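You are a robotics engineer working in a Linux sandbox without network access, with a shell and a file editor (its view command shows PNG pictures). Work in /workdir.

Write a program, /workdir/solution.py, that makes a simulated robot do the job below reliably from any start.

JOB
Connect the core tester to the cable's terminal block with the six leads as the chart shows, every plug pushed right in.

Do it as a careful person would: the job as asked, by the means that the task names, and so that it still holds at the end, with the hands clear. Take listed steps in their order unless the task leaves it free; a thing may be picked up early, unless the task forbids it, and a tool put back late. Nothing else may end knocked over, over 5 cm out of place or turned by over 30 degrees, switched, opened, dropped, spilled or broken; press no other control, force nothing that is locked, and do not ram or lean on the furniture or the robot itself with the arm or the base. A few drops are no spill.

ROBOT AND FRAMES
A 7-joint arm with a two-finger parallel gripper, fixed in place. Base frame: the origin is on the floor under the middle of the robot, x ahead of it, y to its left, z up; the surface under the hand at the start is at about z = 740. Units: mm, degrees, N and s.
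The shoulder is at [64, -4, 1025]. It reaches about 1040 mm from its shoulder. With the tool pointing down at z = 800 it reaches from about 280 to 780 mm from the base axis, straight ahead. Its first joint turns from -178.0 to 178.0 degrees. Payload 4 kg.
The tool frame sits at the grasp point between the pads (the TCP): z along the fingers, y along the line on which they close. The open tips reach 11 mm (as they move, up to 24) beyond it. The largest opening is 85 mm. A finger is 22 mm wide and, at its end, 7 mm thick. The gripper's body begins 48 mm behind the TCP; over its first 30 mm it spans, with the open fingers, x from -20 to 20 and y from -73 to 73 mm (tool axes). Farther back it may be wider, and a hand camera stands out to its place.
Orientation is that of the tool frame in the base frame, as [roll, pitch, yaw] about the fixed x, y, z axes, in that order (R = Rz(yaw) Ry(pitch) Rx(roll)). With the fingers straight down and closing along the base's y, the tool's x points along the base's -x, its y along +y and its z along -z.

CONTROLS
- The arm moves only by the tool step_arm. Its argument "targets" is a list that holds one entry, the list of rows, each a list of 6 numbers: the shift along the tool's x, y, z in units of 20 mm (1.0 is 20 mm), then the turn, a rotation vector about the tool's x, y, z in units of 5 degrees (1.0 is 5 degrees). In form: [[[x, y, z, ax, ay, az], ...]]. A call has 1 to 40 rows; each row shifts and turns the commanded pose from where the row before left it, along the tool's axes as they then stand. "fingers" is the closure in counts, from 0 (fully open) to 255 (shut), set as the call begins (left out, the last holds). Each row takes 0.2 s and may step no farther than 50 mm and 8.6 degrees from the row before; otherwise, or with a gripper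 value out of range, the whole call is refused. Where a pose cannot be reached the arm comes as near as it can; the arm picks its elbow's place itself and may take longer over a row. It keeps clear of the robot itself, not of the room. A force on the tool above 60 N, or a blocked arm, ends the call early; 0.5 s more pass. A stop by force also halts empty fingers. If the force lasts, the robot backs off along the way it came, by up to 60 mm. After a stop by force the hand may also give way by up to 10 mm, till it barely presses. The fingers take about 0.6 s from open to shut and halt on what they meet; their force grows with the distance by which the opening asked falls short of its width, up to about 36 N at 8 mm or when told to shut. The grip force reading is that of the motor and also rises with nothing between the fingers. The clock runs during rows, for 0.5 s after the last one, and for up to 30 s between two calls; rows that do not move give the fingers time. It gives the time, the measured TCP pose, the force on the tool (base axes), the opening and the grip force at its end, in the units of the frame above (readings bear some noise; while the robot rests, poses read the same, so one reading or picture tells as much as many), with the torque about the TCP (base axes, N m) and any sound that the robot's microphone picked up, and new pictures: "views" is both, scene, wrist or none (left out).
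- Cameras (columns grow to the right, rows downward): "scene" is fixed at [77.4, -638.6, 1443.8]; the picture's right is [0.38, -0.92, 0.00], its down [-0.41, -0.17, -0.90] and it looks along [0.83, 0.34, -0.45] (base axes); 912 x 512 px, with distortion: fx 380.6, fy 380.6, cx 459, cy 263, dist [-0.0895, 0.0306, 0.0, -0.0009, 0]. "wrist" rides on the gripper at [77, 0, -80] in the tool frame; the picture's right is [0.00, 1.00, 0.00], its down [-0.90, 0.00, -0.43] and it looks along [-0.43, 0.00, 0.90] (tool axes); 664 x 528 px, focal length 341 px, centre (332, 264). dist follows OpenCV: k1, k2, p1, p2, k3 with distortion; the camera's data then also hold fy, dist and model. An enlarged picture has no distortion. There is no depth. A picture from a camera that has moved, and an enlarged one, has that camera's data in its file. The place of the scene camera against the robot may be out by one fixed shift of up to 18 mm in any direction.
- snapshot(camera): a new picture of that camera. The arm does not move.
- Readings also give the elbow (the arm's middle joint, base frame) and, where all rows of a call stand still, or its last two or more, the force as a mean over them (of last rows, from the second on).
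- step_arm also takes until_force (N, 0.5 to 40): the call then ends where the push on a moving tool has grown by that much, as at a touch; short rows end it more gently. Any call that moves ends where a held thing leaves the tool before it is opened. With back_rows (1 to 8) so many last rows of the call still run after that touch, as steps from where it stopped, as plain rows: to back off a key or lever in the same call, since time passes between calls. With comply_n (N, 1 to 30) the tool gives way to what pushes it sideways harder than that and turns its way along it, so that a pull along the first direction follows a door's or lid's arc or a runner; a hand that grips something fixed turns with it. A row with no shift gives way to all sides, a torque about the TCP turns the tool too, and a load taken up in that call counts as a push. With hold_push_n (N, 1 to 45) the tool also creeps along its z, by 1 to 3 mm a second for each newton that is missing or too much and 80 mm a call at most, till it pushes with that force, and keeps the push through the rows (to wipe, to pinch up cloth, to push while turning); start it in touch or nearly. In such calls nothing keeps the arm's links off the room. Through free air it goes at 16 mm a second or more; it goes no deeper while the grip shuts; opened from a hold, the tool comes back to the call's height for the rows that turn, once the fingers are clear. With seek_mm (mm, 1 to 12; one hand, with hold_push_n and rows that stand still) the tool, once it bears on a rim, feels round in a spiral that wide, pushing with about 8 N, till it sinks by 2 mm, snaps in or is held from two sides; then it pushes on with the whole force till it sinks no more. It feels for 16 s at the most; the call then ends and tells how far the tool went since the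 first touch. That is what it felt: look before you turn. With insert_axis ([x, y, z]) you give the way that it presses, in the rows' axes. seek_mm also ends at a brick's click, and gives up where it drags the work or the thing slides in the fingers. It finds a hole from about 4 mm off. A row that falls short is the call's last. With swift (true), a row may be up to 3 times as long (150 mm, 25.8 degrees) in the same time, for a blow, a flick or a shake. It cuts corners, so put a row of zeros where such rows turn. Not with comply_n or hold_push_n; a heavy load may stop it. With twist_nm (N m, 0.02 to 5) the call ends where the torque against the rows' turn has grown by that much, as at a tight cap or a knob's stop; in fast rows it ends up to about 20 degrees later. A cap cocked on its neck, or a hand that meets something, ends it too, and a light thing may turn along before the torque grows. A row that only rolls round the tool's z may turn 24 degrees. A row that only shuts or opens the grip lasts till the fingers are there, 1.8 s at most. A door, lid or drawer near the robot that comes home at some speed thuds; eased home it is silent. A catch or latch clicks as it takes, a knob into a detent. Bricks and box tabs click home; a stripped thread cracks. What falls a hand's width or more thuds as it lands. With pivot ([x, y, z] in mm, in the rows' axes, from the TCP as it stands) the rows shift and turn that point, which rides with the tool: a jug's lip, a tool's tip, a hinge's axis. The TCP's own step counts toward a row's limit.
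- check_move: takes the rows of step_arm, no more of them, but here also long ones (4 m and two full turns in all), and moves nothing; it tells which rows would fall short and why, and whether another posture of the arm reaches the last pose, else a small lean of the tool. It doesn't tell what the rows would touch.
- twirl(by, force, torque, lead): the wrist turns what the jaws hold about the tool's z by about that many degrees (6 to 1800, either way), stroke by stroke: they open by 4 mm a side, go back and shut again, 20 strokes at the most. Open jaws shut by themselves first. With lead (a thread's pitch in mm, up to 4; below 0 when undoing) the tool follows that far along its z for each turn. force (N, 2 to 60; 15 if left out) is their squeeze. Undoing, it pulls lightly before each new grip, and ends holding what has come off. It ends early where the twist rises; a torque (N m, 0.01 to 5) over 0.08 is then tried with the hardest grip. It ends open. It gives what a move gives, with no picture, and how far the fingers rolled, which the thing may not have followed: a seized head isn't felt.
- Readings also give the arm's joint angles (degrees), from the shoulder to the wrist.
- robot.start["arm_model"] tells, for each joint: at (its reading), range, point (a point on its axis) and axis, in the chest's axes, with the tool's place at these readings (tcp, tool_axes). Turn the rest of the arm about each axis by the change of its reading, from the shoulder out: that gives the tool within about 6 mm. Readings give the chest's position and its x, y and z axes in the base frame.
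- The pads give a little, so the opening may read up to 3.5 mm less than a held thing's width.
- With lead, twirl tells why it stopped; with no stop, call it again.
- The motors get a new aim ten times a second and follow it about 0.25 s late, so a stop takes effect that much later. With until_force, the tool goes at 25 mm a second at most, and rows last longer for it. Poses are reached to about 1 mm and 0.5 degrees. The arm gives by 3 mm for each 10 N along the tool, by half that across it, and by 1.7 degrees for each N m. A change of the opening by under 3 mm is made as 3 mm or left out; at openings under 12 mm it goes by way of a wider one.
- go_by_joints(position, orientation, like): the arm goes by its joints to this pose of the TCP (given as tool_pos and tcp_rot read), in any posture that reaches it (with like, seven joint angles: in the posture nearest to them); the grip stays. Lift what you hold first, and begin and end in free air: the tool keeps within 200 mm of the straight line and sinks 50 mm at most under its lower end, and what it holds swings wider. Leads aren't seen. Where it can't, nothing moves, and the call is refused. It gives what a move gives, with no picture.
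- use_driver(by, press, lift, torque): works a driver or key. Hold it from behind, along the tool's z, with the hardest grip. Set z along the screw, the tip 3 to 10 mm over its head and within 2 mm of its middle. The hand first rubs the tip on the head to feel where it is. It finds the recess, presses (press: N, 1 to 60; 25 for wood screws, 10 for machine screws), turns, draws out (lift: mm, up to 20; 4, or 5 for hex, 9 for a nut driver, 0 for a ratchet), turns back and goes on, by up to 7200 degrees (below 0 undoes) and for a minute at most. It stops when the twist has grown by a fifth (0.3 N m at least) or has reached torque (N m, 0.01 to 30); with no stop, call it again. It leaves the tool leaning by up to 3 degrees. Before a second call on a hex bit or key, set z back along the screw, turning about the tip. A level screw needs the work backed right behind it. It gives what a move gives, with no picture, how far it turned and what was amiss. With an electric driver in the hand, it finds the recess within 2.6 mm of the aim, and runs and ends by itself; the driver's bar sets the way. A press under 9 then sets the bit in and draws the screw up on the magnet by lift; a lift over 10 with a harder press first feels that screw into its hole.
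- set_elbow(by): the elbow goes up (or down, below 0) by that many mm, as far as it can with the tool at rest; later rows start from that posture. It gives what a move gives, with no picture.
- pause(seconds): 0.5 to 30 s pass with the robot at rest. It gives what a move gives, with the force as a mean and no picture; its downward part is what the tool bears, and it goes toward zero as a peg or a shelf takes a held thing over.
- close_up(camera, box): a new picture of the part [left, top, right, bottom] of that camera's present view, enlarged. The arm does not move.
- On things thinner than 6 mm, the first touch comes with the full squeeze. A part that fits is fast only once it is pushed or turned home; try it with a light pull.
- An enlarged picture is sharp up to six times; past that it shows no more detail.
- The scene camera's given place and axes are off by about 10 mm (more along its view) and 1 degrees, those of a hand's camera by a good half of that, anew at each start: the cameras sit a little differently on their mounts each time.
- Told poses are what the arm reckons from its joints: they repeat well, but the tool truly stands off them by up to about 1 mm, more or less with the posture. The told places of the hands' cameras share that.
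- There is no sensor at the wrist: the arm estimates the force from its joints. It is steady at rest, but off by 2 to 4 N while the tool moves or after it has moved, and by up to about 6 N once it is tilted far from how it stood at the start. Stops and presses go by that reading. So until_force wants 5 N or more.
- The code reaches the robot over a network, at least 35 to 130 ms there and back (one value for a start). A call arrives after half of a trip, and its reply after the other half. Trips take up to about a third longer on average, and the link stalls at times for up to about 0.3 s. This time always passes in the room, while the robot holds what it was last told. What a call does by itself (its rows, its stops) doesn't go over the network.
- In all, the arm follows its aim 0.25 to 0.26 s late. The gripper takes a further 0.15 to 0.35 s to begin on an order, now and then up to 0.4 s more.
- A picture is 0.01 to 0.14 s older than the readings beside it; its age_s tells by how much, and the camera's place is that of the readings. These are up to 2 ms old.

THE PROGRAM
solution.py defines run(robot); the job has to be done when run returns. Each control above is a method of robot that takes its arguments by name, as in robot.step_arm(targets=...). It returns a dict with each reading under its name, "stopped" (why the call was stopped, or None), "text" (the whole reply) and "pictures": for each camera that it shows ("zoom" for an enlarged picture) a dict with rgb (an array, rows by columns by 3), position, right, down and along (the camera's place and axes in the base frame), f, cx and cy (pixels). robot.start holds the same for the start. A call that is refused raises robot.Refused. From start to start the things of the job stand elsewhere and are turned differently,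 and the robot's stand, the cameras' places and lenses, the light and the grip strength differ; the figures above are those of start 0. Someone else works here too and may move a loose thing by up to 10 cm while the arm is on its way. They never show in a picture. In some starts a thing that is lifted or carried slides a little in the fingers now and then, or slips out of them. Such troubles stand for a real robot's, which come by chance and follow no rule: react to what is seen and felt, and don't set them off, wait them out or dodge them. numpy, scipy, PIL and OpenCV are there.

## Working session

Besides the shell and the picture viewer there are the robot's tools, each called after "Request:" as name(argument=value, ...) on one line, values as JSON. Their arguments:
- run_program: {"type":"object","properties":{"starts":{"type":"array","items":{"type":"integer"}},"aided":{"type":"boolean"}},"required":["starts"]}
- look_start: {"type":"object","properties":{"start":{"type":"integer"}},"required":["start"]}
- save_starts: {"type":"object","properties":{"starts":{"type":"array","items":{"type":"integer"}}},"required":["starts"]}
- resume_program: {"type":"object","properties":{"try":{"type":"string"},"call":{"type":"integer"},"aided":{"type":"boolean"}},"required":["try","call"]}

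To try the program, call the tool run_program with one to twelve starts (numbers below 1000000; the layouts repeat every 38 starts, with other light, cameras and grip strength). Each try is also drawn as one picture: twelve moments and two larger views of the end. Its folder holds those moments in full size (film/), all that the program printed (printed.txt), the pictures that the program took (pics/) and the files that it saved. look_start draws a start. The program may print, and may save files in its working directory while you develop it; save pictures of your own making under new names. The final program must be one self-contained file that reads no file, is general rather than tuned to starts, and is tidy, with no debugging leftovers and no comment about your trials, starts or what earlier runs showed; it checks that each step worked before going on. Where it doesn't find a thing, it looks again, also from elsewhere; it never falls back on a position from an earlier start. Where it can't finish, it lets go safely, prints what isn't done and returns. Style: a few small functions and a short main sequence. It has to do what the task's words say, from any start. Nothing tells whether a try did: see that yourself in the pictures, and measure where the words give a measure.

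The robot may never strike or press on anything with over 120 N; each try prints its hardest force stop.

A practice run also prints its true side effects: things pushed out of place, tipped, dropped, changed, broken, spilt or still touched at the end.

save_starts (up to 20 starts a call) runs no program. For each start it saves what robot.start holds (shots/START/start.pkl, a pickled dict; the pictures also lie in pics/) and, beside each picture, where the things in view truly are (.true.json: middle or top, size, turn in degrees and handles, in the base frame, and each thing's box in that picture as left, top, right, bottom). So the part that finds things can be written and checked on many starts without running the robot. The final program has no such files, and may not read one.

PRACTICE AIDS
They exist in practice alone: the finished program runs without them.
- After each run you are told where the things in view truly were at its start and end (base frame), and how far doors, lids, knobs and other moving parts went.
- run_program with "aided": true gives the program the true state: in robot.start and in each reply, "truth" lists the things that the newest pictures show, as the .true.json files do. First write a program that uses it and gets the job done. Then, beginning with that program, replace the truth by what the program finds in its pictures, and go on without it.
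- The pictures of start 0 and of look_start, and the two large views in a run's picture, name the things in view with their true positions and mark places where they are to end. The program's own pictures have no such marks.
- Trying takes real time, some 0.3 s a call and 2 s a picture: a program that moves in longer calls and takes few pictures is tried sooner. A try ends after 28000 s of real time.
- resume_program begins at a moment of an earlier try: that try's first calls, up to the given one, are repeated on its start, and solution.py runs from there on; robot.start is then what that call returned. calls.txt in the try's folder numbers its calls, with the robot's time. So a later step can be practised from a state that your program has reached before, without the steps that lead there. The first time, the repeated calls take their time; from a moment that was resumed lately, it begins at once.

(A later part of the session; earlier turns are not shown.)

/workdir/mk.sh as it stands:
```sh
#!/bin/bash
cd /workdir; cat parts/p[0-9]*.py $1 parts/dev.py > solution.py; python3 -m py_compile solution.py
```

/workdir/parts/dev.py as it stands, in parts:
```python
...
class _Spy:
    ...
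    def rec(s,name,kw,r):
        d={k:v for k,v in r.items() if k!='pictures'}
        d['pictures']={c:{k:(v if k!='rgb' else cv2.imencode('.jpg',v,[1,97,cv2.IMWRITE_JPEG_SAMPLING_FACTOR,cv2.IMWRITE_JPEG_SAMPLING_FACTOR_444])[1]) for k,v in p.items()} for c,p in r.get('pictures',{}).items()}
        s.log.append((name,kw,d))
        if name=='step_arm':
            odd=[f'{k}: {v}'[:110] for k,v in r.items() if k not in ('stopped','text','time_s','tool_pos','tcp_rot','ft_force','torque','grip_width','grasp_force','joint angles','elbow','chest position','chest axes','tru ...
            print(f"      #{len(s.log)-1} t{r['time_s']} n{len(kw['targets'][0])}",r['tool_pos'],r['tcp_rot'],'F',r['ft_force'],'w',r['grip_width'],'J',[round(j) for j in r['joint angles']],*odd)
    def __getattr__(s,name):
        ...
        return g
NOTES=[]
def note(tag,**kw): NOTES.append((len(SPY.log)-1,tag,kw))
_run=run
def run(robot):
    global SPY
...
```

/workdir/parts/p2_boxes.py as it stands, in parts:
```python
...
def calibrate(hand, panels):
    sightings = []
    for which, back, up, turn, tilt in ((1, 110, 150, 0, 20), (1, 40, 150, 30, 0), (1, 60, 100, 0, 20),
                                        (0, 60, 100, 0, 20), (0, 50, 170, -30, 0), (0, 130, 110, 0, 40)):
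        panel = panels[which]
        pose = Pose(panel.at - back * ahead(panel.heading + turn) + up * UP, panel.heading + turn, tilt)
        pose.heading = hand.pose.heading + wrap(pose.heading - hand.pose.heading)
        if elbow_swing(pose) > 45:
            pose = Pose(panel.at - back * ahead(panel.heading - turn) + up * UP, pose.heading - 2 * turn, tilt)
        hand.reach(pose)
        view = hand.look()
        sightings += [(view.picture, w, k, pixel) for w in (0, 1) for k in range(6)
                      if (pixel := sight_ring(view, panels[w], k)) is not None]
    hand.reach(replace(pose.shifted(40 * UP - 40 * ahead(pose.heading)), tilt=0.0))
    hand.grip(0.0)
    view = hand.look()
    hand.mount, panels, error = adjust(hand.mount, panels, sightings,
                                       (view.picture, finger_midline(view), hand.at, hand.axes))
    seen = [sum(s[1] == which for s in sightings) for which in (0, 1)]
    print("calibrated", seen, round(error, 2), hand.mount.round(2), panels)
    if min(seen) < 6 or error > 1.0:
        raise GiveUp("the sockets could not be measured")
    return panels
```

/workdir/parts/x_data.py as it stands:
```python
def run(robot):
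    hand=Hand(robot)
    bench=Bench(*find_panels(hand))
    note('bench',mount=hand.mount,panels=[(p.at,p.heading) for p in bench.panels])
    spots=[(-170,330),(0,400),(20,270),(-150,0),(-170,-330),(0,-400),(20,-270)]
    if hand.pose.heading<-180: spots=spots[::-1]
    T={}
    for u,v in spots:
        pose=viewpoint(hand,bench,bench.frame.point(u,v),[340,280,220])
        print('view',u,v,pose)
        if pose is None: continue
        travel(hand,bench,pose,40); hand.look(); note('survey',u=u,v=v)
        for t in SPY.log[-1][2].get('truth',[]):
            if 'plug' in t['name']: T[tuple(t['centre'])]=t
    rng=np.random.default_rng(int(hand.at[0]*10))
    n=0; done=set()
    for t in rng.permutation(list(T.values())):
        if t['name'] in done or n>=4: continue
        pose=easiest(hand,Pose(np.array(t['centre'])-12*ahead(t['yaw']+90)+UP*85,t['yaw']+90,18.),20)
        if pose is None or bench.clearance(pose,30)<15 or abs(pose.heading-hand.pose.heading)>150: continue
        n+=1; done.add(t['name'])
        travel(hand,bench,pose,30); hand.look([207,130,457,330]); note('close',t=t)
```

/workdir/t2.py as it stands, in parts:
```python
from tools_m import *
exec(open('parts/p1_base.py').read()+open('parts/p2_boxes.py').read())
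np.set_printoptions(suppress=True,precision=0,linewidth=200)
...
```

View /workdir/tmp/a.png

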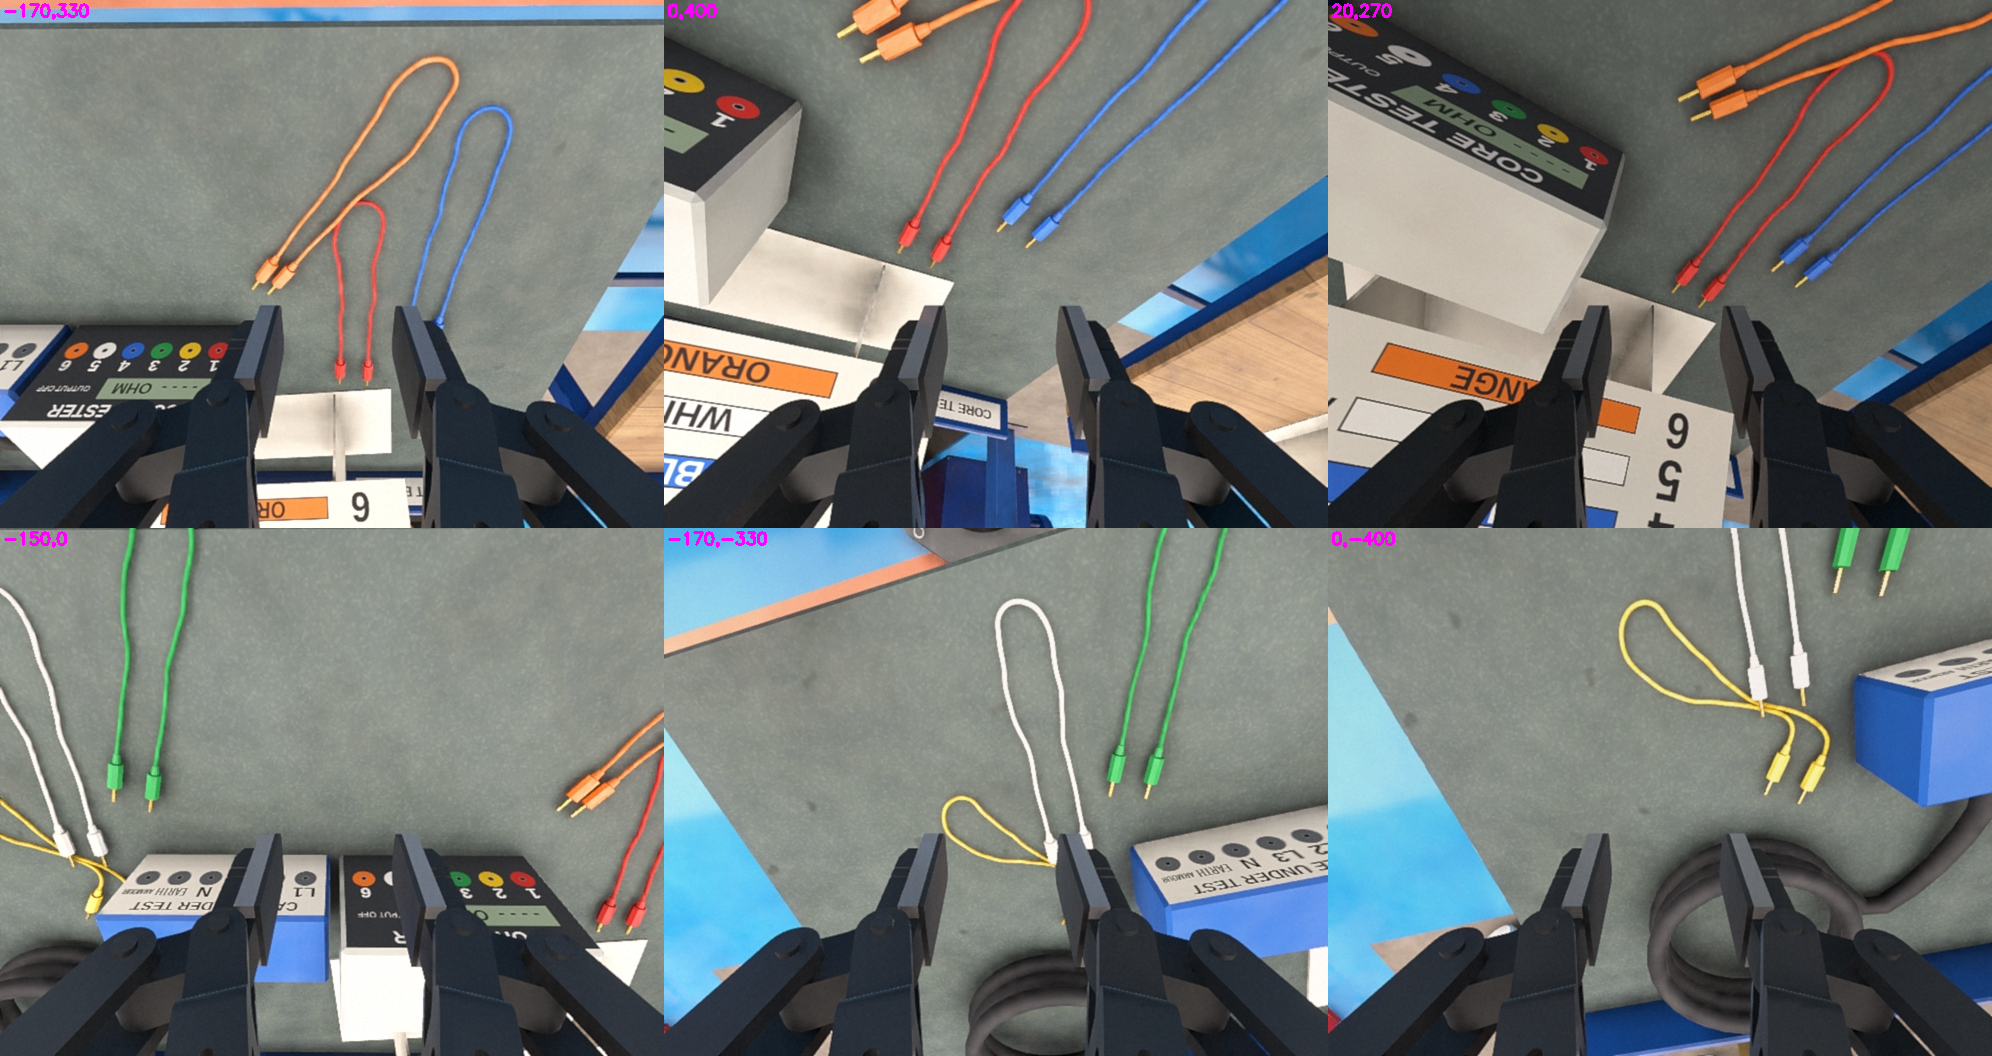

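View /workdir/tmp/b.png

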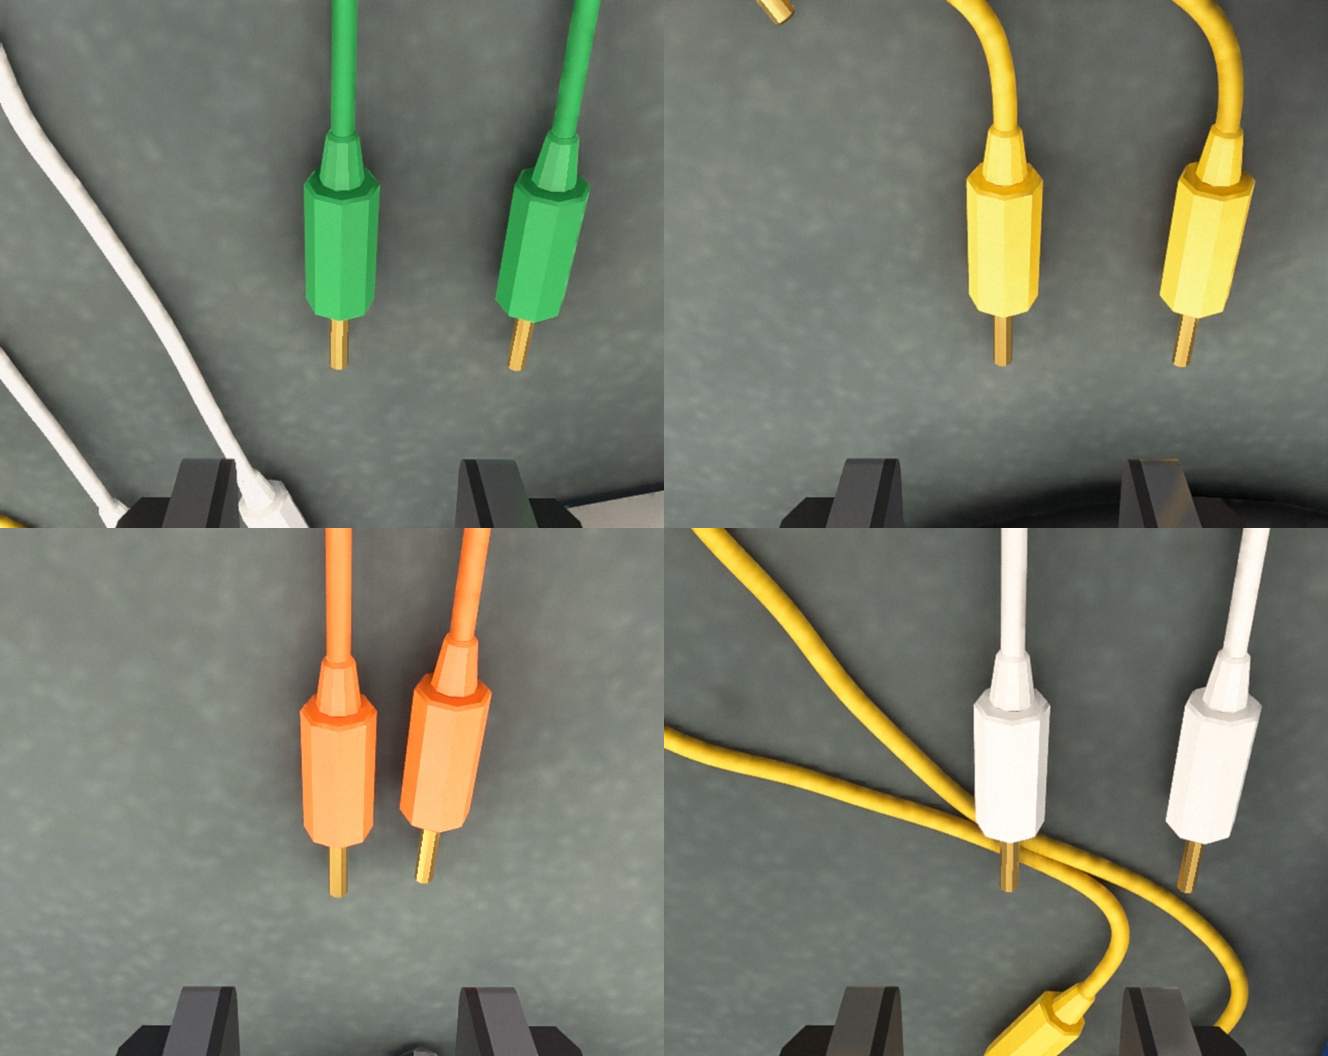

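```bash
cd /workdir && python3 - <<'EOF'
s=open('parts/dev.py').read()
s=s.replace('''            print(f"      #{len''','''            trace(f"      #{len''')
s=s.replace('''NOTES=[]''','''NOTES=[]
_TRACE=open('trace.txt','w') if __name__!='sol' else None
def trace(*a):
    if _TRACE: print(*a,file=_TRACE,flush=True)''')
open('parts/dev.py','w').write(s)
s=open('parts/x_data.py').read()
s=s.replace("print('view'","trace('view'")
open('parts/x_data.py','w').write(s)
s=open('parts/p2_boxes.py').read()
s=s.replace('print("calibrated"','trace("calibrated"')
open('parts/p2_boxes.py','w').write(s)
EOF
./mk.sh parts/x_data.py; sed -n 1,200p runs/007_start3/printed.txt | cut -c1-170 | tail -30
```

```text
      #2 t3.2 n6 [389.6, 181.8, 1029.9] [-180.0, 15.0, 179.9] F [0.3, 0.2, 0.1] w 85.1 J [-33, 19, -86, 108, 34, 65, 115]
      #4 t5.1 n6 [276.5, 329.6, 1030.5] [-179.8, 15.0, -155.2] F [0.6, -0.5, 0.7] w 85.1 J [3, 21, -80, 105, 36, 67, 111]
      #6 t6.9 n5 [325.2, 333.5, 955.4] [179.7, 29.9, -134.9] F [1.0, -0.9, 0.2] w 85.1 J [-5, 22, -75, 126, 64, 34, 111]
      #8 t8.9 n6 [435.1, 276.3, 934.9] [-179.9, 20.2, -136.7] F [2.0, -0.6, 1.7] w 85.1 J [-15, 38, -75, 112, 57, 48, 137]
      #10 t11.1 n7 [476.2, 342.9, 935.2] [179.8, 0.0, -166.8] F [1.0, -0.1, 1.5] w 85.1 J [11, 50, -60, 75, 42, 79, 124]
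      #12 t13.2 n7 [471.7, 310.4, 886.0] [-179.8, 20.0, -136.7] F [1.1, -0.3, -0.1] w 85.1 J [-5, 45, -65, 107, 64, 46, 133]
      #14 t15.8 n9 [307.3, 474.3, 885.5] [-179.9, 20.0, -132.9] F [1.0, -1.6, 2.2] w 85.1 J [30, 44, -59, 103, 66, 51, 108]
      #16 t18.0 n7 [300.0, 504.2, 955.7] [-179.8, 0.2, -162.9] F [0.1, 0.2, -0.7] w 85.1 J [39, 50, -58, 68, 41, 83, 106]
      #18 t20.7 n9 [259.4, 424.0, 895.3] [-180.0, 40.1, -133.0] F [0.4, -1.8, 1.2] w 85.1 J [40, 31, -50, 133, 108, 44, 52]
      #20 t23.4 n7 [232.2, 394.4, 935.9] [179.9, -0.1, -132.9] F [1.9, 0.0, 0.2] w 85.1 J [25, 41, -70, 98, 41, 71, 123]
      #21 t25.6 n4 [232.3, 394.4, 935.8] [179.9, -0.1, -132.9] F [1.9, 0.1, 0.2] w 0.0 J [25, 41, -70, 98, 41, 71, 123]
calibrated [24, 24] 0.2 [-3.91 -3.03  9.86 -0.1   0.14  0.06] [Panel(at=array([350.63195094, 511.49650159, 785.        ]), heading=np.float64(45.059190295965045)), Panel(
view -170 330 Pose(at=array([ 68.92133397, 536.80688705, 988.44      ]), heading=np.float64(44.974221527224444), tilt=0.0)
      #23 t28.1 n8 [69.6, 537.1, 988.6] [-179.8, 0.0, -135.1] F [0.8, 1.2, -0.2] w 40.0 J [61, 46, -61, 69, 40, 86, 108]
view 0 400 Pose(at=array([109.31175491, 676.11141915, 982.68604893]), heading=np.float64(44.974221527224444), tilt=10.0)
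      #25 t30.0 n6 [110.1, 675.8, 982.5] [-179.8, 10.1, -135.2] F [0.0, 0.0, 0.9] w 40.0 J [75, 57, -52, 39, 51, 90, 120]
view 20 270 Pose(at=array([245.73936969, 628.65122407, 988.44      ]), heading=np.float64(44.974221527224444), tilt=0.0)
      #27 t31.9 n6 [245.7, 629.1, 988.5] [180.0, 0.0, -135.0] F [1.2, -0.1, 1.2] w 40.0 J [63, 61, -56, 29, 48, 101, 138]
view -150 0 Pose(at=array([316.31005865, 317.49245774, 988.44      ]), heading=np.float64(44.974221527224444), tilt=0.0)
      #29 t34.7 n10 [317.0, 318.0, 988.9] [-180.0, 0.0, -135.1] F [-0.2, 0.6, 0.8] w 40.0 J [5, 36, -75, 96, 36, 76, 138]
view -170 -330 Pose(at=array([532.45355179,  75.01829287, 988.44      ]), heading=np.float64(14.974221527224444), tilt=0.0)
      #31 t37.7 n11 [532.5, 75.0, 988.4] [179.9, -0.1, -165.2] F [0.1, 1.4, 1.8] w 40.0 J [-27, 42, -68, 82, 39, 82, 153]
view 0 -400 Pose(at=array([701.80385815, 148.60332159, 988.44      ]), heading=np.float64(-0.025778472775556338), tilt=0.0)
      #33 t39.9 n7 [701.9, 149.0, 989.4] [179.8, 0.2, 180.0] F [-1.1, 0.0, -0.2] w 40.0 J [3, 61, -53, 28, 45, 101, 155]
view 20 -270 Pose(at=array([624.45695927, 251.75361195, 988.44      ]), heading=np.float64(14.974221527224444), tilt=0.0)
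      #35 t41.9 n6 [624.6, 252.2, 989.4] [-179.8, 0.1, -165.3] F [0.1, -0.6, 0.9] w 40.0 J [7, 56, -58, 46, 45, 95, 150]
      #37 t47.0 n20 [256.8, 696.5, 831.6] [-179.9, 17.9, -150.1] F [0.7, 0.0, 1.2] w 30.0 J [65, 67, -48, 49, 62, 72, 105]
      #39 t48.3 n3 [256.7, 696.1, 870.5] [-179.9, 17.9, -150.1] F [0.5, 0.4, -0.1] w 30.0 J [65, 65, -48, 47, 60, 76, 108]
      #40 t50.3 n7 [75.8, 691.4, 832.6] [179.9, 18.0, -147.0] F [1.0, 1.1, 0.3] w 30.0 J [79, 65, -46, 55, 62, 73, 91]
real 54
```

Request:
run_program(starts=[39,40,42,43,44,45,46,47,48,49,50,51], aided=true)

```text
start 39: the program ran to its end; ended at 72 s after 49 calls; force stops 0; side effects: none; picture: runs/008_start39/film.png
truly, at the start (base frame, mm): red lead middle [89.0, 588.0, 743.0]; red plug middle [191.0, 693.0, 747.0], turned -52.0 degrees; red plug middle [215.0, 663.0, 747.0], turned -52.0 degrees; yellow lead middle [780.0, 194.0, 743.0]; yellow plug middle [789.0, 340.0, 747.0], turned -11.0 degrees; yellow plug middle [827.0, 333.0, 747.0], turned -11.0 degrees; green lead middle [518.0, 201.0, 745.0]; green plug middle [586.0, 333.0, 746.0], turned -35.0 degrees; green plug middle [617.0, 308.0, 746.0], turned -40.0 degrees; blue lead middle [123.0, 703.0, 743.0]; blue plug middle [241.0, 791.0, 747.0], turned -61.0 degrees; blue plug middle [260.0, 758.0, 747.0], turned -61.0 degrees; white lead middle [565.0, 183.0, 744.0]; white plug middle [699.0, 236.0, 747.0], turned -71.0 degrees; white plug middle [712.0, 202.0, 747.0], turned -76.0 degrees; orange lead middle [212.0, 422.0, 742.0]
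truly, at the end (base frame, mm): red lead middle [89.0, 588.0, 743.0]; red plug middle [191.0, 693.0, 747.0], turned -52.0 degrees; red plug middle [215.0, 663.0, 747.0], turned -52.0 degrees; yellow lead middle [780.0, 194.0, 743.0]; yellow plug middle [789.0, 340.0, 747.0], turned -11.0 degrees; yellow plug middle [827.0, 333.0, 747.0], turned -11.0 degrees; green lead middle [518.0, 201.0, 745.0]; green plug middle [586.0, 333.0, 746.0], turned -35.0 degrees; green plug middle [617.0, 308.0, 746.0], turned -40.0 degrees; blue lead middle [123.0, 703.0, 743.0]; blue plug middle [241.0, 791.0, 747.0], turned -61.0 degrees; blue plug middle [260.0, 758.0, 747.0], turned -61.0 degrees; white lead middle [565.0, 183.0, 744.0]; white plug middle [699.0, 236.0, 747.0], turned -71.0 degrees; white plug middle [712.0, 202.0, 747.0], turned -76.0 degrees; orange lead middle [212.0, 422.0, 742.0]
real 69

start 40: the program ran to its end; ended at 60 s after 41 calls; force stops 0; side effects: none; picture: runs/008_start40/film.png
truly, at the start (base frame, mm): red lead middle [486.0, 325.0, 743.0]; red plug middle [632.0, 341.0, 747.0], turned -91.0 degrees; red plug middle [632.0, 303.0, 747.0], turned -91.0 degrees; yellow lead middle [514.0, -468.0, 743.0]; yellow plug middle [636.0, -386.0, 747.0], turned -64.0 degrees; yellow plug middle [653.0, -420.0, 747.0], turned -64.0 degrees; green lead middle [364.0, -169.0, 743.0]; green plug middle [511.0, -177.0, 747.0], turned -100.0 degrees; green plug middle [504.0, -214.0, 747.0], turned -100.0 degrees; blue lead middle [374.0, 506.0, 743.0]; blue plug middle [518.0, 479.0, 747.0], turned -108.0 degrees; blue plug middle [506.0, 443.0, 747.0], turned -108.0 degrees; white lead middle [328.0, -319.0, 743.0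]; white plug middle [471.0, -283.0, 747.0], turned -83.0 degrees; white plug middle [475.0, -321.0, 747.0], turned -83.0 degrees; orange lead middle [276.0, 206.0, 740.0]
truly, at the end (base frame, mm): red lead middle [486.0, 325.0, 743.0]; red plug middle [632.0, 341.0, 747.0], turned -91.0 degrees; red plug middle [632.0, 303.0, 747.0], turned -91.0 degrees; yellow lead middle [514.0, -468.0, 743.0]; yellow plug middle [636.0, -386.0, 747.0], turned -64.0 degrees; yellow plug middle [653.0, -420.0, 747.0], turned -64.0 degrees; green lead middle [364.0, -169.0, 743.0]; green plug middle [511.0, -177.0, 747.0], turned -100.0 degrees; green plug middle [504.0, -214.0, 747.0], turned -100.0 degrees; blue lead middle [374.0, 506.0, 743.0]; blue plug middle [518.0, 479.0, 747.0], turned -108.0 degrees; blue plug middle [506.0, 443.0, 747.0], turned -108.0 degrees; white lead middle [328.0, -319.0, 743.0]; white plug middle [471.0, -283.0, 747.0], turned -83.0 degrees; white plug middle [475.0, -321.0, 747.0], turned -83.0 degrees; orange lead middle [276.0, 206.0, 740.0]
real 80

start 42: the program ran to its end; ended at 49 s after 36 calls; force stops 0; side effects: none; picture: runs/008_start42/film.png
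truly, at the start (base frame, mm): red lead middle [154.0, 688.0, 743.0]; red plug middle [230.0, 815.0, 747.0], turned -59.0 degrees; red plug middle [249.0, 783.0, 747.0], turned -59.0 degrees; yellow lead middle [682.0, 159.0, 743.0]; yellow plug middle [752.0, 290.0, 747.0], turned -47.0 degrees; yellow plug middle [778.0, 262.0, 747.0], turned -47.0 degrees; green lead middle [463.0, 132.0, 743.0]; green plug middle [523.0, 266.0, 747.0], turned -32.0 degrees; green plug middle [556.0, 246.0, 747.0], turned -32.0 degrees; blue lead middle [39.0, 644.0, 743.0]; blue plug middle [133.0, 757.0, 747.0], turned -47.0 degrees; blue plug middle [159.0, 729.0, 747.0], turned -47.0 degrees; white lead middle [552.0, 17.0, 742.0]; white plug middle [604.0, 155.0, 747.0], turned -28.0 degrees; white plug middle [637.0, 137.0, 747.0], turned -28.0 degrees; orange lead middle [137.0, 529.0, 743.0]
truly, at the end (base frame, mm): red lead middle [154.0, 688.0, 743.0]; red plug middle [230.0, 815.0, 747.0], turned -59.0 degrees; red plug middle [249.0, 783.0, 747.0], turned -59.0 degrees; yellow lead middle [682.0, 159.0, 743.0]; yellow plug middle [752.0, 290.0, 747.0], turned -47.0 degrees; yellow plug middle [778.0, 262.0, 747.0], turned -47.0 degrees; green lead middle [463.0, 132.0, 743.0]; green plug middle [523.0, 266.0, 747.0], turned -32.0 degrees; green plug middle [556.0, 246.0, 747.0], turned -32.0 degrees; blue lead middle [39.0, 644.0, 743.0]; blue plug middle [133.0, 757.0, 747.0], turned -47.0 degrees; blue plug middle [159.0, 729.0, 747.0], turned -47.0 degrees; white lead middle [552.0, 17.0, 742.0]; white plug middle [604.0, 155.0, 747.0], turned -28.0 degrees; white plug middle [637.0, 137.0, 747.0], turned -28.0 degrees; orange lead middle [137.0, 529.0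, 743.0]
real 49

start 43: the program ran to its end; ended at 56 s after 42 calls; force stops 0; side effects: none; picture: runs/008_start43/film.png
truly, at the start (base frame, mm): red lead middle [529.0, 394.0, 743.0]; red plug middle [668.0, 413.0, 747.0], turned -76.0 degrees; red plug middle [677.0, 377.0, 747.0], turned -76.0 degrees; yellow lead middle [382.0, -363.0, 743.0]; yellow plug middle [523.0, -322.0, 747.0], turned -81.0 degrees; yellow plug middle [529.0, -359.0, 747.0], turned -81.0 degrees; green lead middle [360.0, -72.0, 743.0]; green plug middle [505.0, -43.0, 747.0], turned -86.0 degrees; green plug middle [507.0, -81.0, 747.0], turned -86.0 degrees; blue lead middle [375.0, 536.0, 743.0]; blue plug middle [518.0, 569.0, 747.0], turned -85.0 degrees; blue plug middle [522.0, 531.0, 747.0], turned -85.0 degrees; white lead middle [514.0, -305.0, 743.0]; white plug middle [637.0, -277.0, 747.0], turned -54.0 degrees; white plug middle [659.0, -308.0, 747.0], turned -54.0 degrees; orange lead middle [350.0, 264.0, 743.0]
truly, at the end (base frame, mm): red lead middle [529.0, 394.0, 743.0]; red plug middle [668.0, 413.0, 747.0], turned -76.0 degrees; red plug middle [677.0, 377.0, 747.0], turned -76.0 degrees; yellow lead middle [382.0, -363.0, 743.0]; green lead middle [360.0, -72.0, 743.0]; green plug middle [505.0, -43.0, 747.0], turned -86.0 degrees; green plug middle [507.0, -81.0, 747.0], turned -86.0 degrees; blue lead middle [375.0, 536.0, 743.0]; blue plug middle [518.0, 569.0, 747.0], turned -85.0 degrees; blue plug middle [522.0, 531.0, 747.0], turned -85.0 degrees; white lead middle [514.0, -305.0, 743.0]; white plug middle [637.0, -277.0, 747.0], turned -54.0 degrees; white plug middle [659.0, -308.0, 747.0], turned -54.0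 degrees; orange lead middle [350.0, 264.0, 743.0]; orange plug middle [453.0, 369.0, 747.0], turned -52.0 degrees; orange plug middle [476.0, 339.0, 747.0], turned -52.0 degrees
real 55

start 44: the program ran to its end; ended at 48 s after 38 calls; force stops 0; side effects: none; picture: runs/008_start44/film.png
truly, at the start (base frame, mm): red lead middle [86.0, 593.0, 743.0]; red plug middle [181.0, 705.0, 747.0], turned -47.0 degrees; red plug middle [207.0, 677.0, 747.0], turned -47.0 degrees; yellow lead middle [678.0, -6.0, 743.0]; yellow plug middle [745.0, 125.0, 747.0], turned -35.0 degrees; yellow plug middle [776.0, 103.0, 747.0], turned -35.0 degrees; green lead middle [498.0, 137.0, 743.0]; green plug middle [499.0, 284.0, 747.0], turned -8.0 degrees; green plug middle [536.0, 279.0, 747.0], turned -8.0 degrees; blue lead middle [105.0, 733.0, 743.0]; blue plug middle [239.0, 795.0, 747.0], turned -73.0 degrees; blue plug middle [250.0, 759.0, 747.0], turned -73.0 degrees; white lead middle [600.0, 198.0, 743.0]; white plug middle [675.0, 325.0, 747.0], turned -38.0 degrees; white plug middle [705.0, 301.0, 747.0], turned -38.0 degrees; orange lead middle [262.0, 399.0, 743.0]
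truly, at the end (base frame, mm): red lead middle [86.0, 593.0, 743.0]; red plug middle [181.0, 705.0, 747.0], turned -47.0 degrees; red plug middle [207.0, 677.0, 747.0], turned -47.0 degrees; yellow lead middle [678.0, -6.0, 743.0]; yellow plug middle [745.0, 125.0, 747.0], turned -35.0 degrees; yellow plug middle [776.0, 103.0, 747.0], turned -35.0 degrees; green lead middle [498.0, 137.0, 743.0]; green plug middle [499.0, 284.0, 747.0], turned -8.0 degrees; green plug middle [536.0, 279.0, 747.0], turned -8.0 degrees; blue lead middle [105.0, 733.0, 743.0]; blue plug middle [239.0, 795.0, 747.0], turned -73.0 degrees; blue plug middle [250.0, 759.0, 747.0], turned -73.0 degrees; white lead middle [600.0, 198.0, 743.0]; white plug middle [675.0, 325.0, 747.0], turned -38.0 degrees; white plug middle [705.0, 301.0, 747.0], turned -38.0 degrees; orange lead middle [262.0, 399.0, 743.0]
real 52

start 45: the program ran to its end; ended at 38 s after 42 calls; force stops 0; side effects: none; picture: runs/008_start45/film.png
truly, at the start (base frame, mm): red lead middle [129.0, 534.0, 743.0]; red plug middle [207.0, 659.0, 747.0], turned -39.0 degrees; red plug middle [237.0, 635.0, 747.0], turned -39.0 degrees; yellow lead middle [659.0, 244.0, 743.0]; yellow plug middle [801.0, 283.0, 747.0], turned -82.0 degrees; yellow plug middle [806.0, 246.0, 747.0], turned -82.0 degrees; green lead middle [565.0, 37.0, 743.0]; green plug middle [598.0, 180.0, 747.0], turned -20.0 degrees; green plug middle [633.0, 167.0, 747.0], turned -20.0 degrees; blue lead middle [115.0, 664.0, 743.0]; blue plug middle [209.0, 777.0, 747.0], turned -47.0 degrees; blue plug middle [235.0, 750.0, 747.0], turned -47.0 degrees; white lead middle [699.0, 52.0, 743.0]; white plug middle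 [736.0, 194.0, 747.0], turned -22.0 degrees; white plug middle [772.0, 180.0, 747.0], turned -22.0 degrees; orange lead middle [258.0, 492.0, 743.0]
truly, at the end (base frame, mm): red lead middle [129.0, 534.0, 743.0]; red plug middle [207.0, 659.0, 747.0], turned -39.0 degrees; red plug middle [237.0, 635.0, 747.0], turned -39.0 degrees; yellow lead middle [659.0, 244.0, 743.0]; yellow plug middle [801.0, 283.0, 747.0], turned -82.0 degrees; yellow plug middle [806.0, 246.0, 747.0], turned -82.0 degrees; green lead middle [565.0, 37.0, 743.0]; green plug middle [598.0, 180.0, 747.0], turned -20.0 degrees; green plug middle [633.0, 167.0, 747.0], turned -20.0 degrees; blue lead middle [115.0, 664.0, 743.0]; blue plug middle [209.0, 777.0, 747.0], turned -47.0 degrees; blue plug middle [235.0, 750.0, 747.0], turned -47.0 degrees; white lead middle [699.0, 52.0, 743.0]; white plug middle [736.0, 194.0, 747.0], turned -22.0 degrees; white plug middle [772.0, 180.0, 747.0], turned -22.0 degrees; orange lead middle [258.0, 492.0, 743.0]
real 46

start 46: the program ran to its end; ended at 55 s after 42 calls; force stops 0; side effects: none; picture: runs/008_start46/film.png
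truly, at the start (base frame, mm): red lead middle [539.0, 527.0, 743.0]; red plug middle [686.0, 502.0, 747.0], turned -121.0 degrees; red plug middle [666.0, 470.0, 747.0], turned -121.0 degrees; yellow lead middle [570.0, -243.0, 743.0]; yellow plug middle [671.0, -209.0, 747.0], turned -111.0 degrees; green lead middle [362.0, -122.0, 743.0]; green plug middle [506.0, -92.0, 747.0], turned -86.0 degrees; green plug middle [509.0, -130.0, 747.0], turned -86.0 degrees; blue lead middle [431.0, 598.0, 743.0]; blue plug middle [577.0, 583.0, 747.0], turned -103.0 degrees; blue plug middle [569.0, 546.0, 747.0], turned -103.0 degrees; white lead middle [470.0, -377.0, 743.0]; white plug middle [582.0, -281.0, 747.0], turned -57.0 degrees; white plug middle [602.0, -313.0, 747.0], turned -57.0 degrees; orange lead middle [351.0, 299.0, 743.0]; orange plug middle [474.0, 379.0, 747.0], turned -65.0 degrees
truly, at the end (base frame, mm): red lead middle [539.0, 527.0, 743.0]; red plug middle [686.0, 502.0, 747.0], turned -121.0 degrees; red plug middle [666.0, 470.0, 747.0], turned -121.0 degrees; yellow lead middle [570.0, -243.0, 743.0]; green lead middle [362.0, -122.0, 743.0]; green plug middle [506.0, -92.0, 747.0], turned -86.0 degrees; green plug middle [509.0, -130.0, 747.0], turned -86.0 degrees; blue lead middle [431.0, 598.0, 743.0]; blue plug middle [577.0, 583.0, 747.0], turned -103.0 degrees; blue plug middle [569.0, 546.0, 747.0], turned -103.0 degrees; white lead middle [470.0, -377.0, 743.0]; white plug middle [582.0, -281.0, 747.0], turned -57.0 degrees; white plug middle [602.0, -313.0, 747.0], turned -57.0 degrees; orange lead middle [351.0, 299.0, 743.0]; chart middle [800.0, 202.0, 933.0], turned -98.0 degrees
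real 58

start 47: the program ran to its end; ended at 61 s after 44 calls; force stops 0; side effects: none; picture: runs/008_start47/film.png
truly, at the start (base frame, mm): red lead middle [94.0, 637.0, 743.0]; red plug middle [210.0, 727.0, 747.0], turned -58.0 degrees; red plug middle [230.0, 694.0, 747.0], turned -55.0 degrees; yellow lead middle [685.0, 96.0, 743.0]; yellow plug middle [753.0, 226.0, 747.0], turned -35.0 degrees; yellow plug middle [784.0, 205.0, 747.0], turned -35.0 degrees; green lead middle [398.0, 63.0, 740.0]; green plug middle [466.0, 196.0, 747.0], turned -32.0 degrees; green plug middle [482.0, 179.0, 746.0], turned -30.0 degrees; blue lead middle [63.0, 578.0, 744.0]; blue plug middle [58.0, 724.0, 747.0], turned -9.0 degrees; blue plug middle [117.0, 719.0, 747.0], turned -13.0 degrees; white lead middle [541.0, 113.0, 743.0]; white plug middle [665.0, 190.0, 747.0], turned -68.0 degrees; white plug middle [683.0, 155.0, 747.0], turned -68.0 degrees; orange lead middle [59.0, 474.0, 744.0]
truly, at the end (base frame, mm): red lead middle [94.0, 637.0, 743.0]; red plug middle [210.0, 727.0, 747.0], turned -58.0 degrees; red plug middle [230.0, 694.0, 747.0], turned -55.0 degrees; yellow lead middle [685.0, 96.0, 743.0]; yellow plug middle [753.0, 226.0, 747.0], turned -35.0 degrees; yellow plug middle [784.0, 205.0, 747.0], turned -35.0 degrees; green lead middle [398.0, 63.0, 740.0]; green plug middle [466.0, 196.0, 747.0], turned -32.0 degrees; green plug middle [482.0, 179.0, 746.0], turned -30.0 degrees; blue lead middle [63.0, 578.0, 744.0]; blue plug middle [58.0, 724.0, 747.0], turned -9.0 degrees; blue plug middle [117.0, 719.0, 747.0], turned -13.0 degrees; white lead middle [541.0, 113.0, 743.0]; white plug middle [665.0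, 190.0, 747.0], turned -68.0 degrees; white plug middle [683.0, 155.0, 747.0], turned -68.0 degrees; orange lead middle [59.0, 474.0, 744.0]
real 60

start 48: the program ran to its end; ended at 58 s after 42 calls; force stops 0; side effects: none; picture: runs/008_start48/film.png
truly, at the start (base frame, mm): red lead middle [144.0, 654.0, 743.0]; red plug middle [246.0, 760.0, 747.0], turned -51.0 degrees; red plug middle [269.0, 730.0, 747.0], turned -51.0 degrees; yellow lead middle [592.0, 21.0, 743.0]; yellow plug middle [709.0, 111.0, 747.0], turned -60.0 degrees; yellow plug middle [728.0, 78.0, 747.0], turned -60.0 degrees; green lead middle [465.0, 70.0, 743.0]; green plug middle [546.0, 192.0, 747.0], turned -41.0 degrees; green plug middle [575.0, 167.0, 747.0], turned -41.0 degrees; blue lead middle [-27.0, 721.0, 743.0]; blue plug middle [103.0, 790.0, 747.0], turned -70.0 degrees; blue plug middle [116.0, 755.0, 747.0], turned -70.0 degrees; white lead middle [614.0, 150.0, 743.0]; white plug middle [730.0, 242.0, 747.0], turned -73.0 degrees; white plug middle [741.0, 206.0, 747.0], turned -73.0 degrees; orange lead middle [142.0, 439.0, 743.0]
truly, at the end (base frame, mm): red lead middle [144.0, 654.0, 743.0]; red plug middle [246.0, 760.0, 747.0], turned -51.0 degrees; red plug middle [269.0, 730.0, 747.0], turned -51.0 degrees; yellow lead middle [592.0, 21.0, 743.0]; yellow plug middle [709.0, 111.0, 747.0], turned -60.0 degrees; yellow plug middle [728.0, 78.0, 747.0], turned -60.0 degrees; green lead middle [465.0, 70.0, 743.0]; green plug middle [546.0, 192.0, 747.0], turned -41.0 degrees; green plug middle [575.0, 167.0, 747.0], turned -41.0 degrees; blue lead middle [-27.0, 721.0, 743.0]; blue plug middle [103.0, 790.0, 747.0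], turned -70.0 degrees; blue plug middle [116.0, 755.0, 747.0], turned -70.0 degrees; white lead middle [614.0, 150.0, 743.0]; white plug middle [730.0, 242.0, 747.0], turned -73.0 degrees; white plug middle [741.0, 206.0, 747.0], turned -73.0 degrees; orange lead middle [142.0, 439.0, 743.0]
real 59

start 49: the program ran to its end; ended at 52 s after 42 calls; force stops 0; side effects: none; picture: runs/008_start49/film.png
truly, at the start (base frame, mm): red lead middle [136.0, 473.0, 743.0]; red plug middle [208.0, 601.0, 747.0], turned -37.0 degrees; red plug middle [239.0, 578.0, 747.0], turned -37.0 degrees; yellow lead middle [622.0, 67.0, 743.0]; yellow plug middle [689.0, 198.0, 747.0], turned -35.0 degrees; yellow plug middle [720.0, 176.0, 747.0], turned -35.0 degrees; green lead middle [375.0, 234.0, 743.0]; green plug middle [512.0, 288.0, 747.0], turned -76.0 degrees; green plug middle [521.0, 251.0, 747.0], turned -76.0 degrees; blue lead middle [150.0, 723.0, 743.0]; blue plug middle [265.0, 809.0, 747.0], turned -53.0 degrees; blue plug middle [288.0, 778.0, 747.0], turned -53.0 degrees; white lead middle [565.0, 252.0, 743.0]; white plug middle [676.0, 351.0, 747.0], turned -69.0 degrees; white plug middle [690.0, 315.0, 747.0], turned -69.0 degrees; orange lead middle [106.0, 628.0, 743.0]
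truly, at the end (base frame, mm): red lead middle [136.0, 473.0, 743.0]; red plug middle [208.0, 601.0, 747.0], turned -37.0 degrees; red plug middle [239.0, 578.0, 747.0], turned -37.0 degrees; yellow lead middle [622.0, 67.0, 743.0]; yellow plug middle [689.0, 198.0, 747.0], turned -35.0 degrees; yellow plug middle [720.0, 176.0, 747.0], turned -35.0 degrees; green lead middle [375.0, 234.0, 743.0]; green plug middle [512.0, 288.0, 747.0], turned -76.0 degrees; green plug middle [521.0, 251.0, 747.0], turned -76.0 degrees; blue lead middle [150.0, 723.0, 743.0]; blue plug middle [265.0, 809.0, 747.0], turned -53.0 degrees; blue plug middle [288.0, 778.0, 747.0], turned -53.0 degrees; white lead middle [565.0, 252.0, 743.0]; white plug middle [676.0, 351.0, 747.0], turned -69.0 degrees; white plug middle [690.0, 315.0, 747.0], turned -69.0 degrees; orange lead middle [106.0, 628.0, 743.0]
real 52

start 50: the program ran to its end; ended at 46 s after 39 calls; force stops 0; side effects: none; picture: runs/008_start50/film.png
truly, at the start (base frame, mm): red lead middle [337.0, 343.0, 743.0]; red plug middle [483.0, 360.0, 747.0], turned -91.0 degrees; red plug middle [483.0, 322.0, 747.0], turned -91.0 degrees; yellow lead middle [534.0, -370.0, 745.0]; yellow plug middle [646.0, -275.0, 747.0], turned -83.0 degrees; yellow plug middle [651.0, -313.0, 747.0], turned -83.0 degrees; green lead middle [326.0, -249.0, 743.0]; green plug middle [468.0, -215.0, 747.0], turned -84.0 degrees; green plug middle [472.0, -253.0, 747.0], turned -84.0 degrees; blue lead middle [444.0, 430.0, 743.0]; blue plug middle [587.0, 462.0, 747.0], turned -85.0 degrees; blue plug middle [591.0, 424.0, 747.0], turned -85.0 degrees; white lead middle [426.0, -384.0, 743.0]; white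 plug middle [558.0, -320.0, 747.0], turned -72.0 degrees; white plug middle [570.0, -356.0, 747.0], turned -72.0 degrees; orange lead middle [483.0, 343.0, 743.0]
truly, at the end (base frame, mm): red lead middle [337.0, 343.0, 743.0]; red plug middle [483.0, 360.0, 747.0], turned -91.0 degrees; red plug middle [483.0, 322.0, 747.0], turned -91.0 degrees; yellow lead middle [534.0, -370.0, 745.0]; yellow plug middle [646.0, -275.0, 747.0], turned -83.0 degrees; yellow plug middle [651.0, -313.0, 747.0], turned -83.0 degrees; green lead middle [326.0, -249.0, 743.0]; green plug middle [468.0, -215.0, 747.0], turned -84.0 degrees; green plug middle [472.0, -253.0, 747.0], turned -84.0 degrees; blue lead middle [444.0, 430.0, 743.0]; blue plug middle [587.0, 462.0, 747.0], turned -85.0 degrees; blue plug middle [591.0, 424.0, 747.0], turned -85.0 degrees; orange lead middle [483.0, 343.0, 743.0]; orange plug middle [627.0, 366.0, 747.0], turned -88.0 degrees; orange plug middle [628.0, 328.0, 747.0], turned -88.0 degrees; chart middle [805.0, 252.0, 933.0], turned -94.0 degrees
real 48

start 51: the program ran to its end; ended at 72 s after 48 calls; force stops 0; side effects: none; picture: runs/008_start51/film.png
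truly, at the start (base frame, mm): red lead middle [589.0, 500.0, 747.0]; red plug middle [735.0, 489.0, 747.0], turned -103.0 degrees; red plug middle [726.0, 452.0, 747.0], turned -103.0 degrees; yellow lead middle [623.0, -270.0, 743.0]; yellow plug middle [734.0, -174.0, 747.0], turned -59.0 degrees; yellow plug middle [755.0, -205.0, 747.0], turned -56.0 degrees; green lead middle [389.0, -48.0, 742.0]; green plug middle [533.0, -78.0, 747.0], turned -109.0 degrees; green plug middle [521.0, -113.0, 747.0], turned -109.0 degrees; blue lead middle [470.0, 451.0, 743.0]; blue plug middle [579.0, 551.0, 747.0], turned -55.0 degrees; blue plug middle [601.0, 519.0, 747.0], turned -55.0 degrees; white lead middle [616.0, -212.0, 744.0]; white plug middle [750.0, -268.0, 747.0], turned -122.0 degrees; white plug middle [732.0, -305.0, 747.0], turned -123.0 degrees; orange lead middle [449.0, 292.0, 743.0]
truly, at the end (base frame, mm): red lead middle [589.0, 500.0, 747.0]; yellow lead middle [623.0, -270.0, 743.0]; yellow plug middle [734.0, -174.0, 747.0], turned -59.0 degrees; yellow plug middle [755.0, -205.0, 747.0], turned -56.0 degrees; green lead middle [389.0, -48.0, 742.0]; green plug middle [533.0, -78.0, 747.0], turned -109.0 degrees; green plug middle [521.0, -113.0, 747.0], turned -109.0 degrees; blue lead middle [470.0, 451.0, 743.0]; blue plug middle [579.0, 551.0, 747.0], turned -55.0 degrees; blue plug middle [601.0, 519.0, 747.0], turned -55.0 degrees; white lead middle [616.0, -212.0, 744.0]; white plug middle [750.0, -268.0, 747.0], turned -122.0 degrees; white plug middle [732.0, -305.0, 747.0], turned -123.0 degrees; orange lead middle [449.0, 292.0, 743.0]; orange plug middle [587.0, 342.0, 747.0], turned -78.0 degrees; orange plug middle [596.0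, 304.0, 747.0], turned -78.0 degrees
real 69
```

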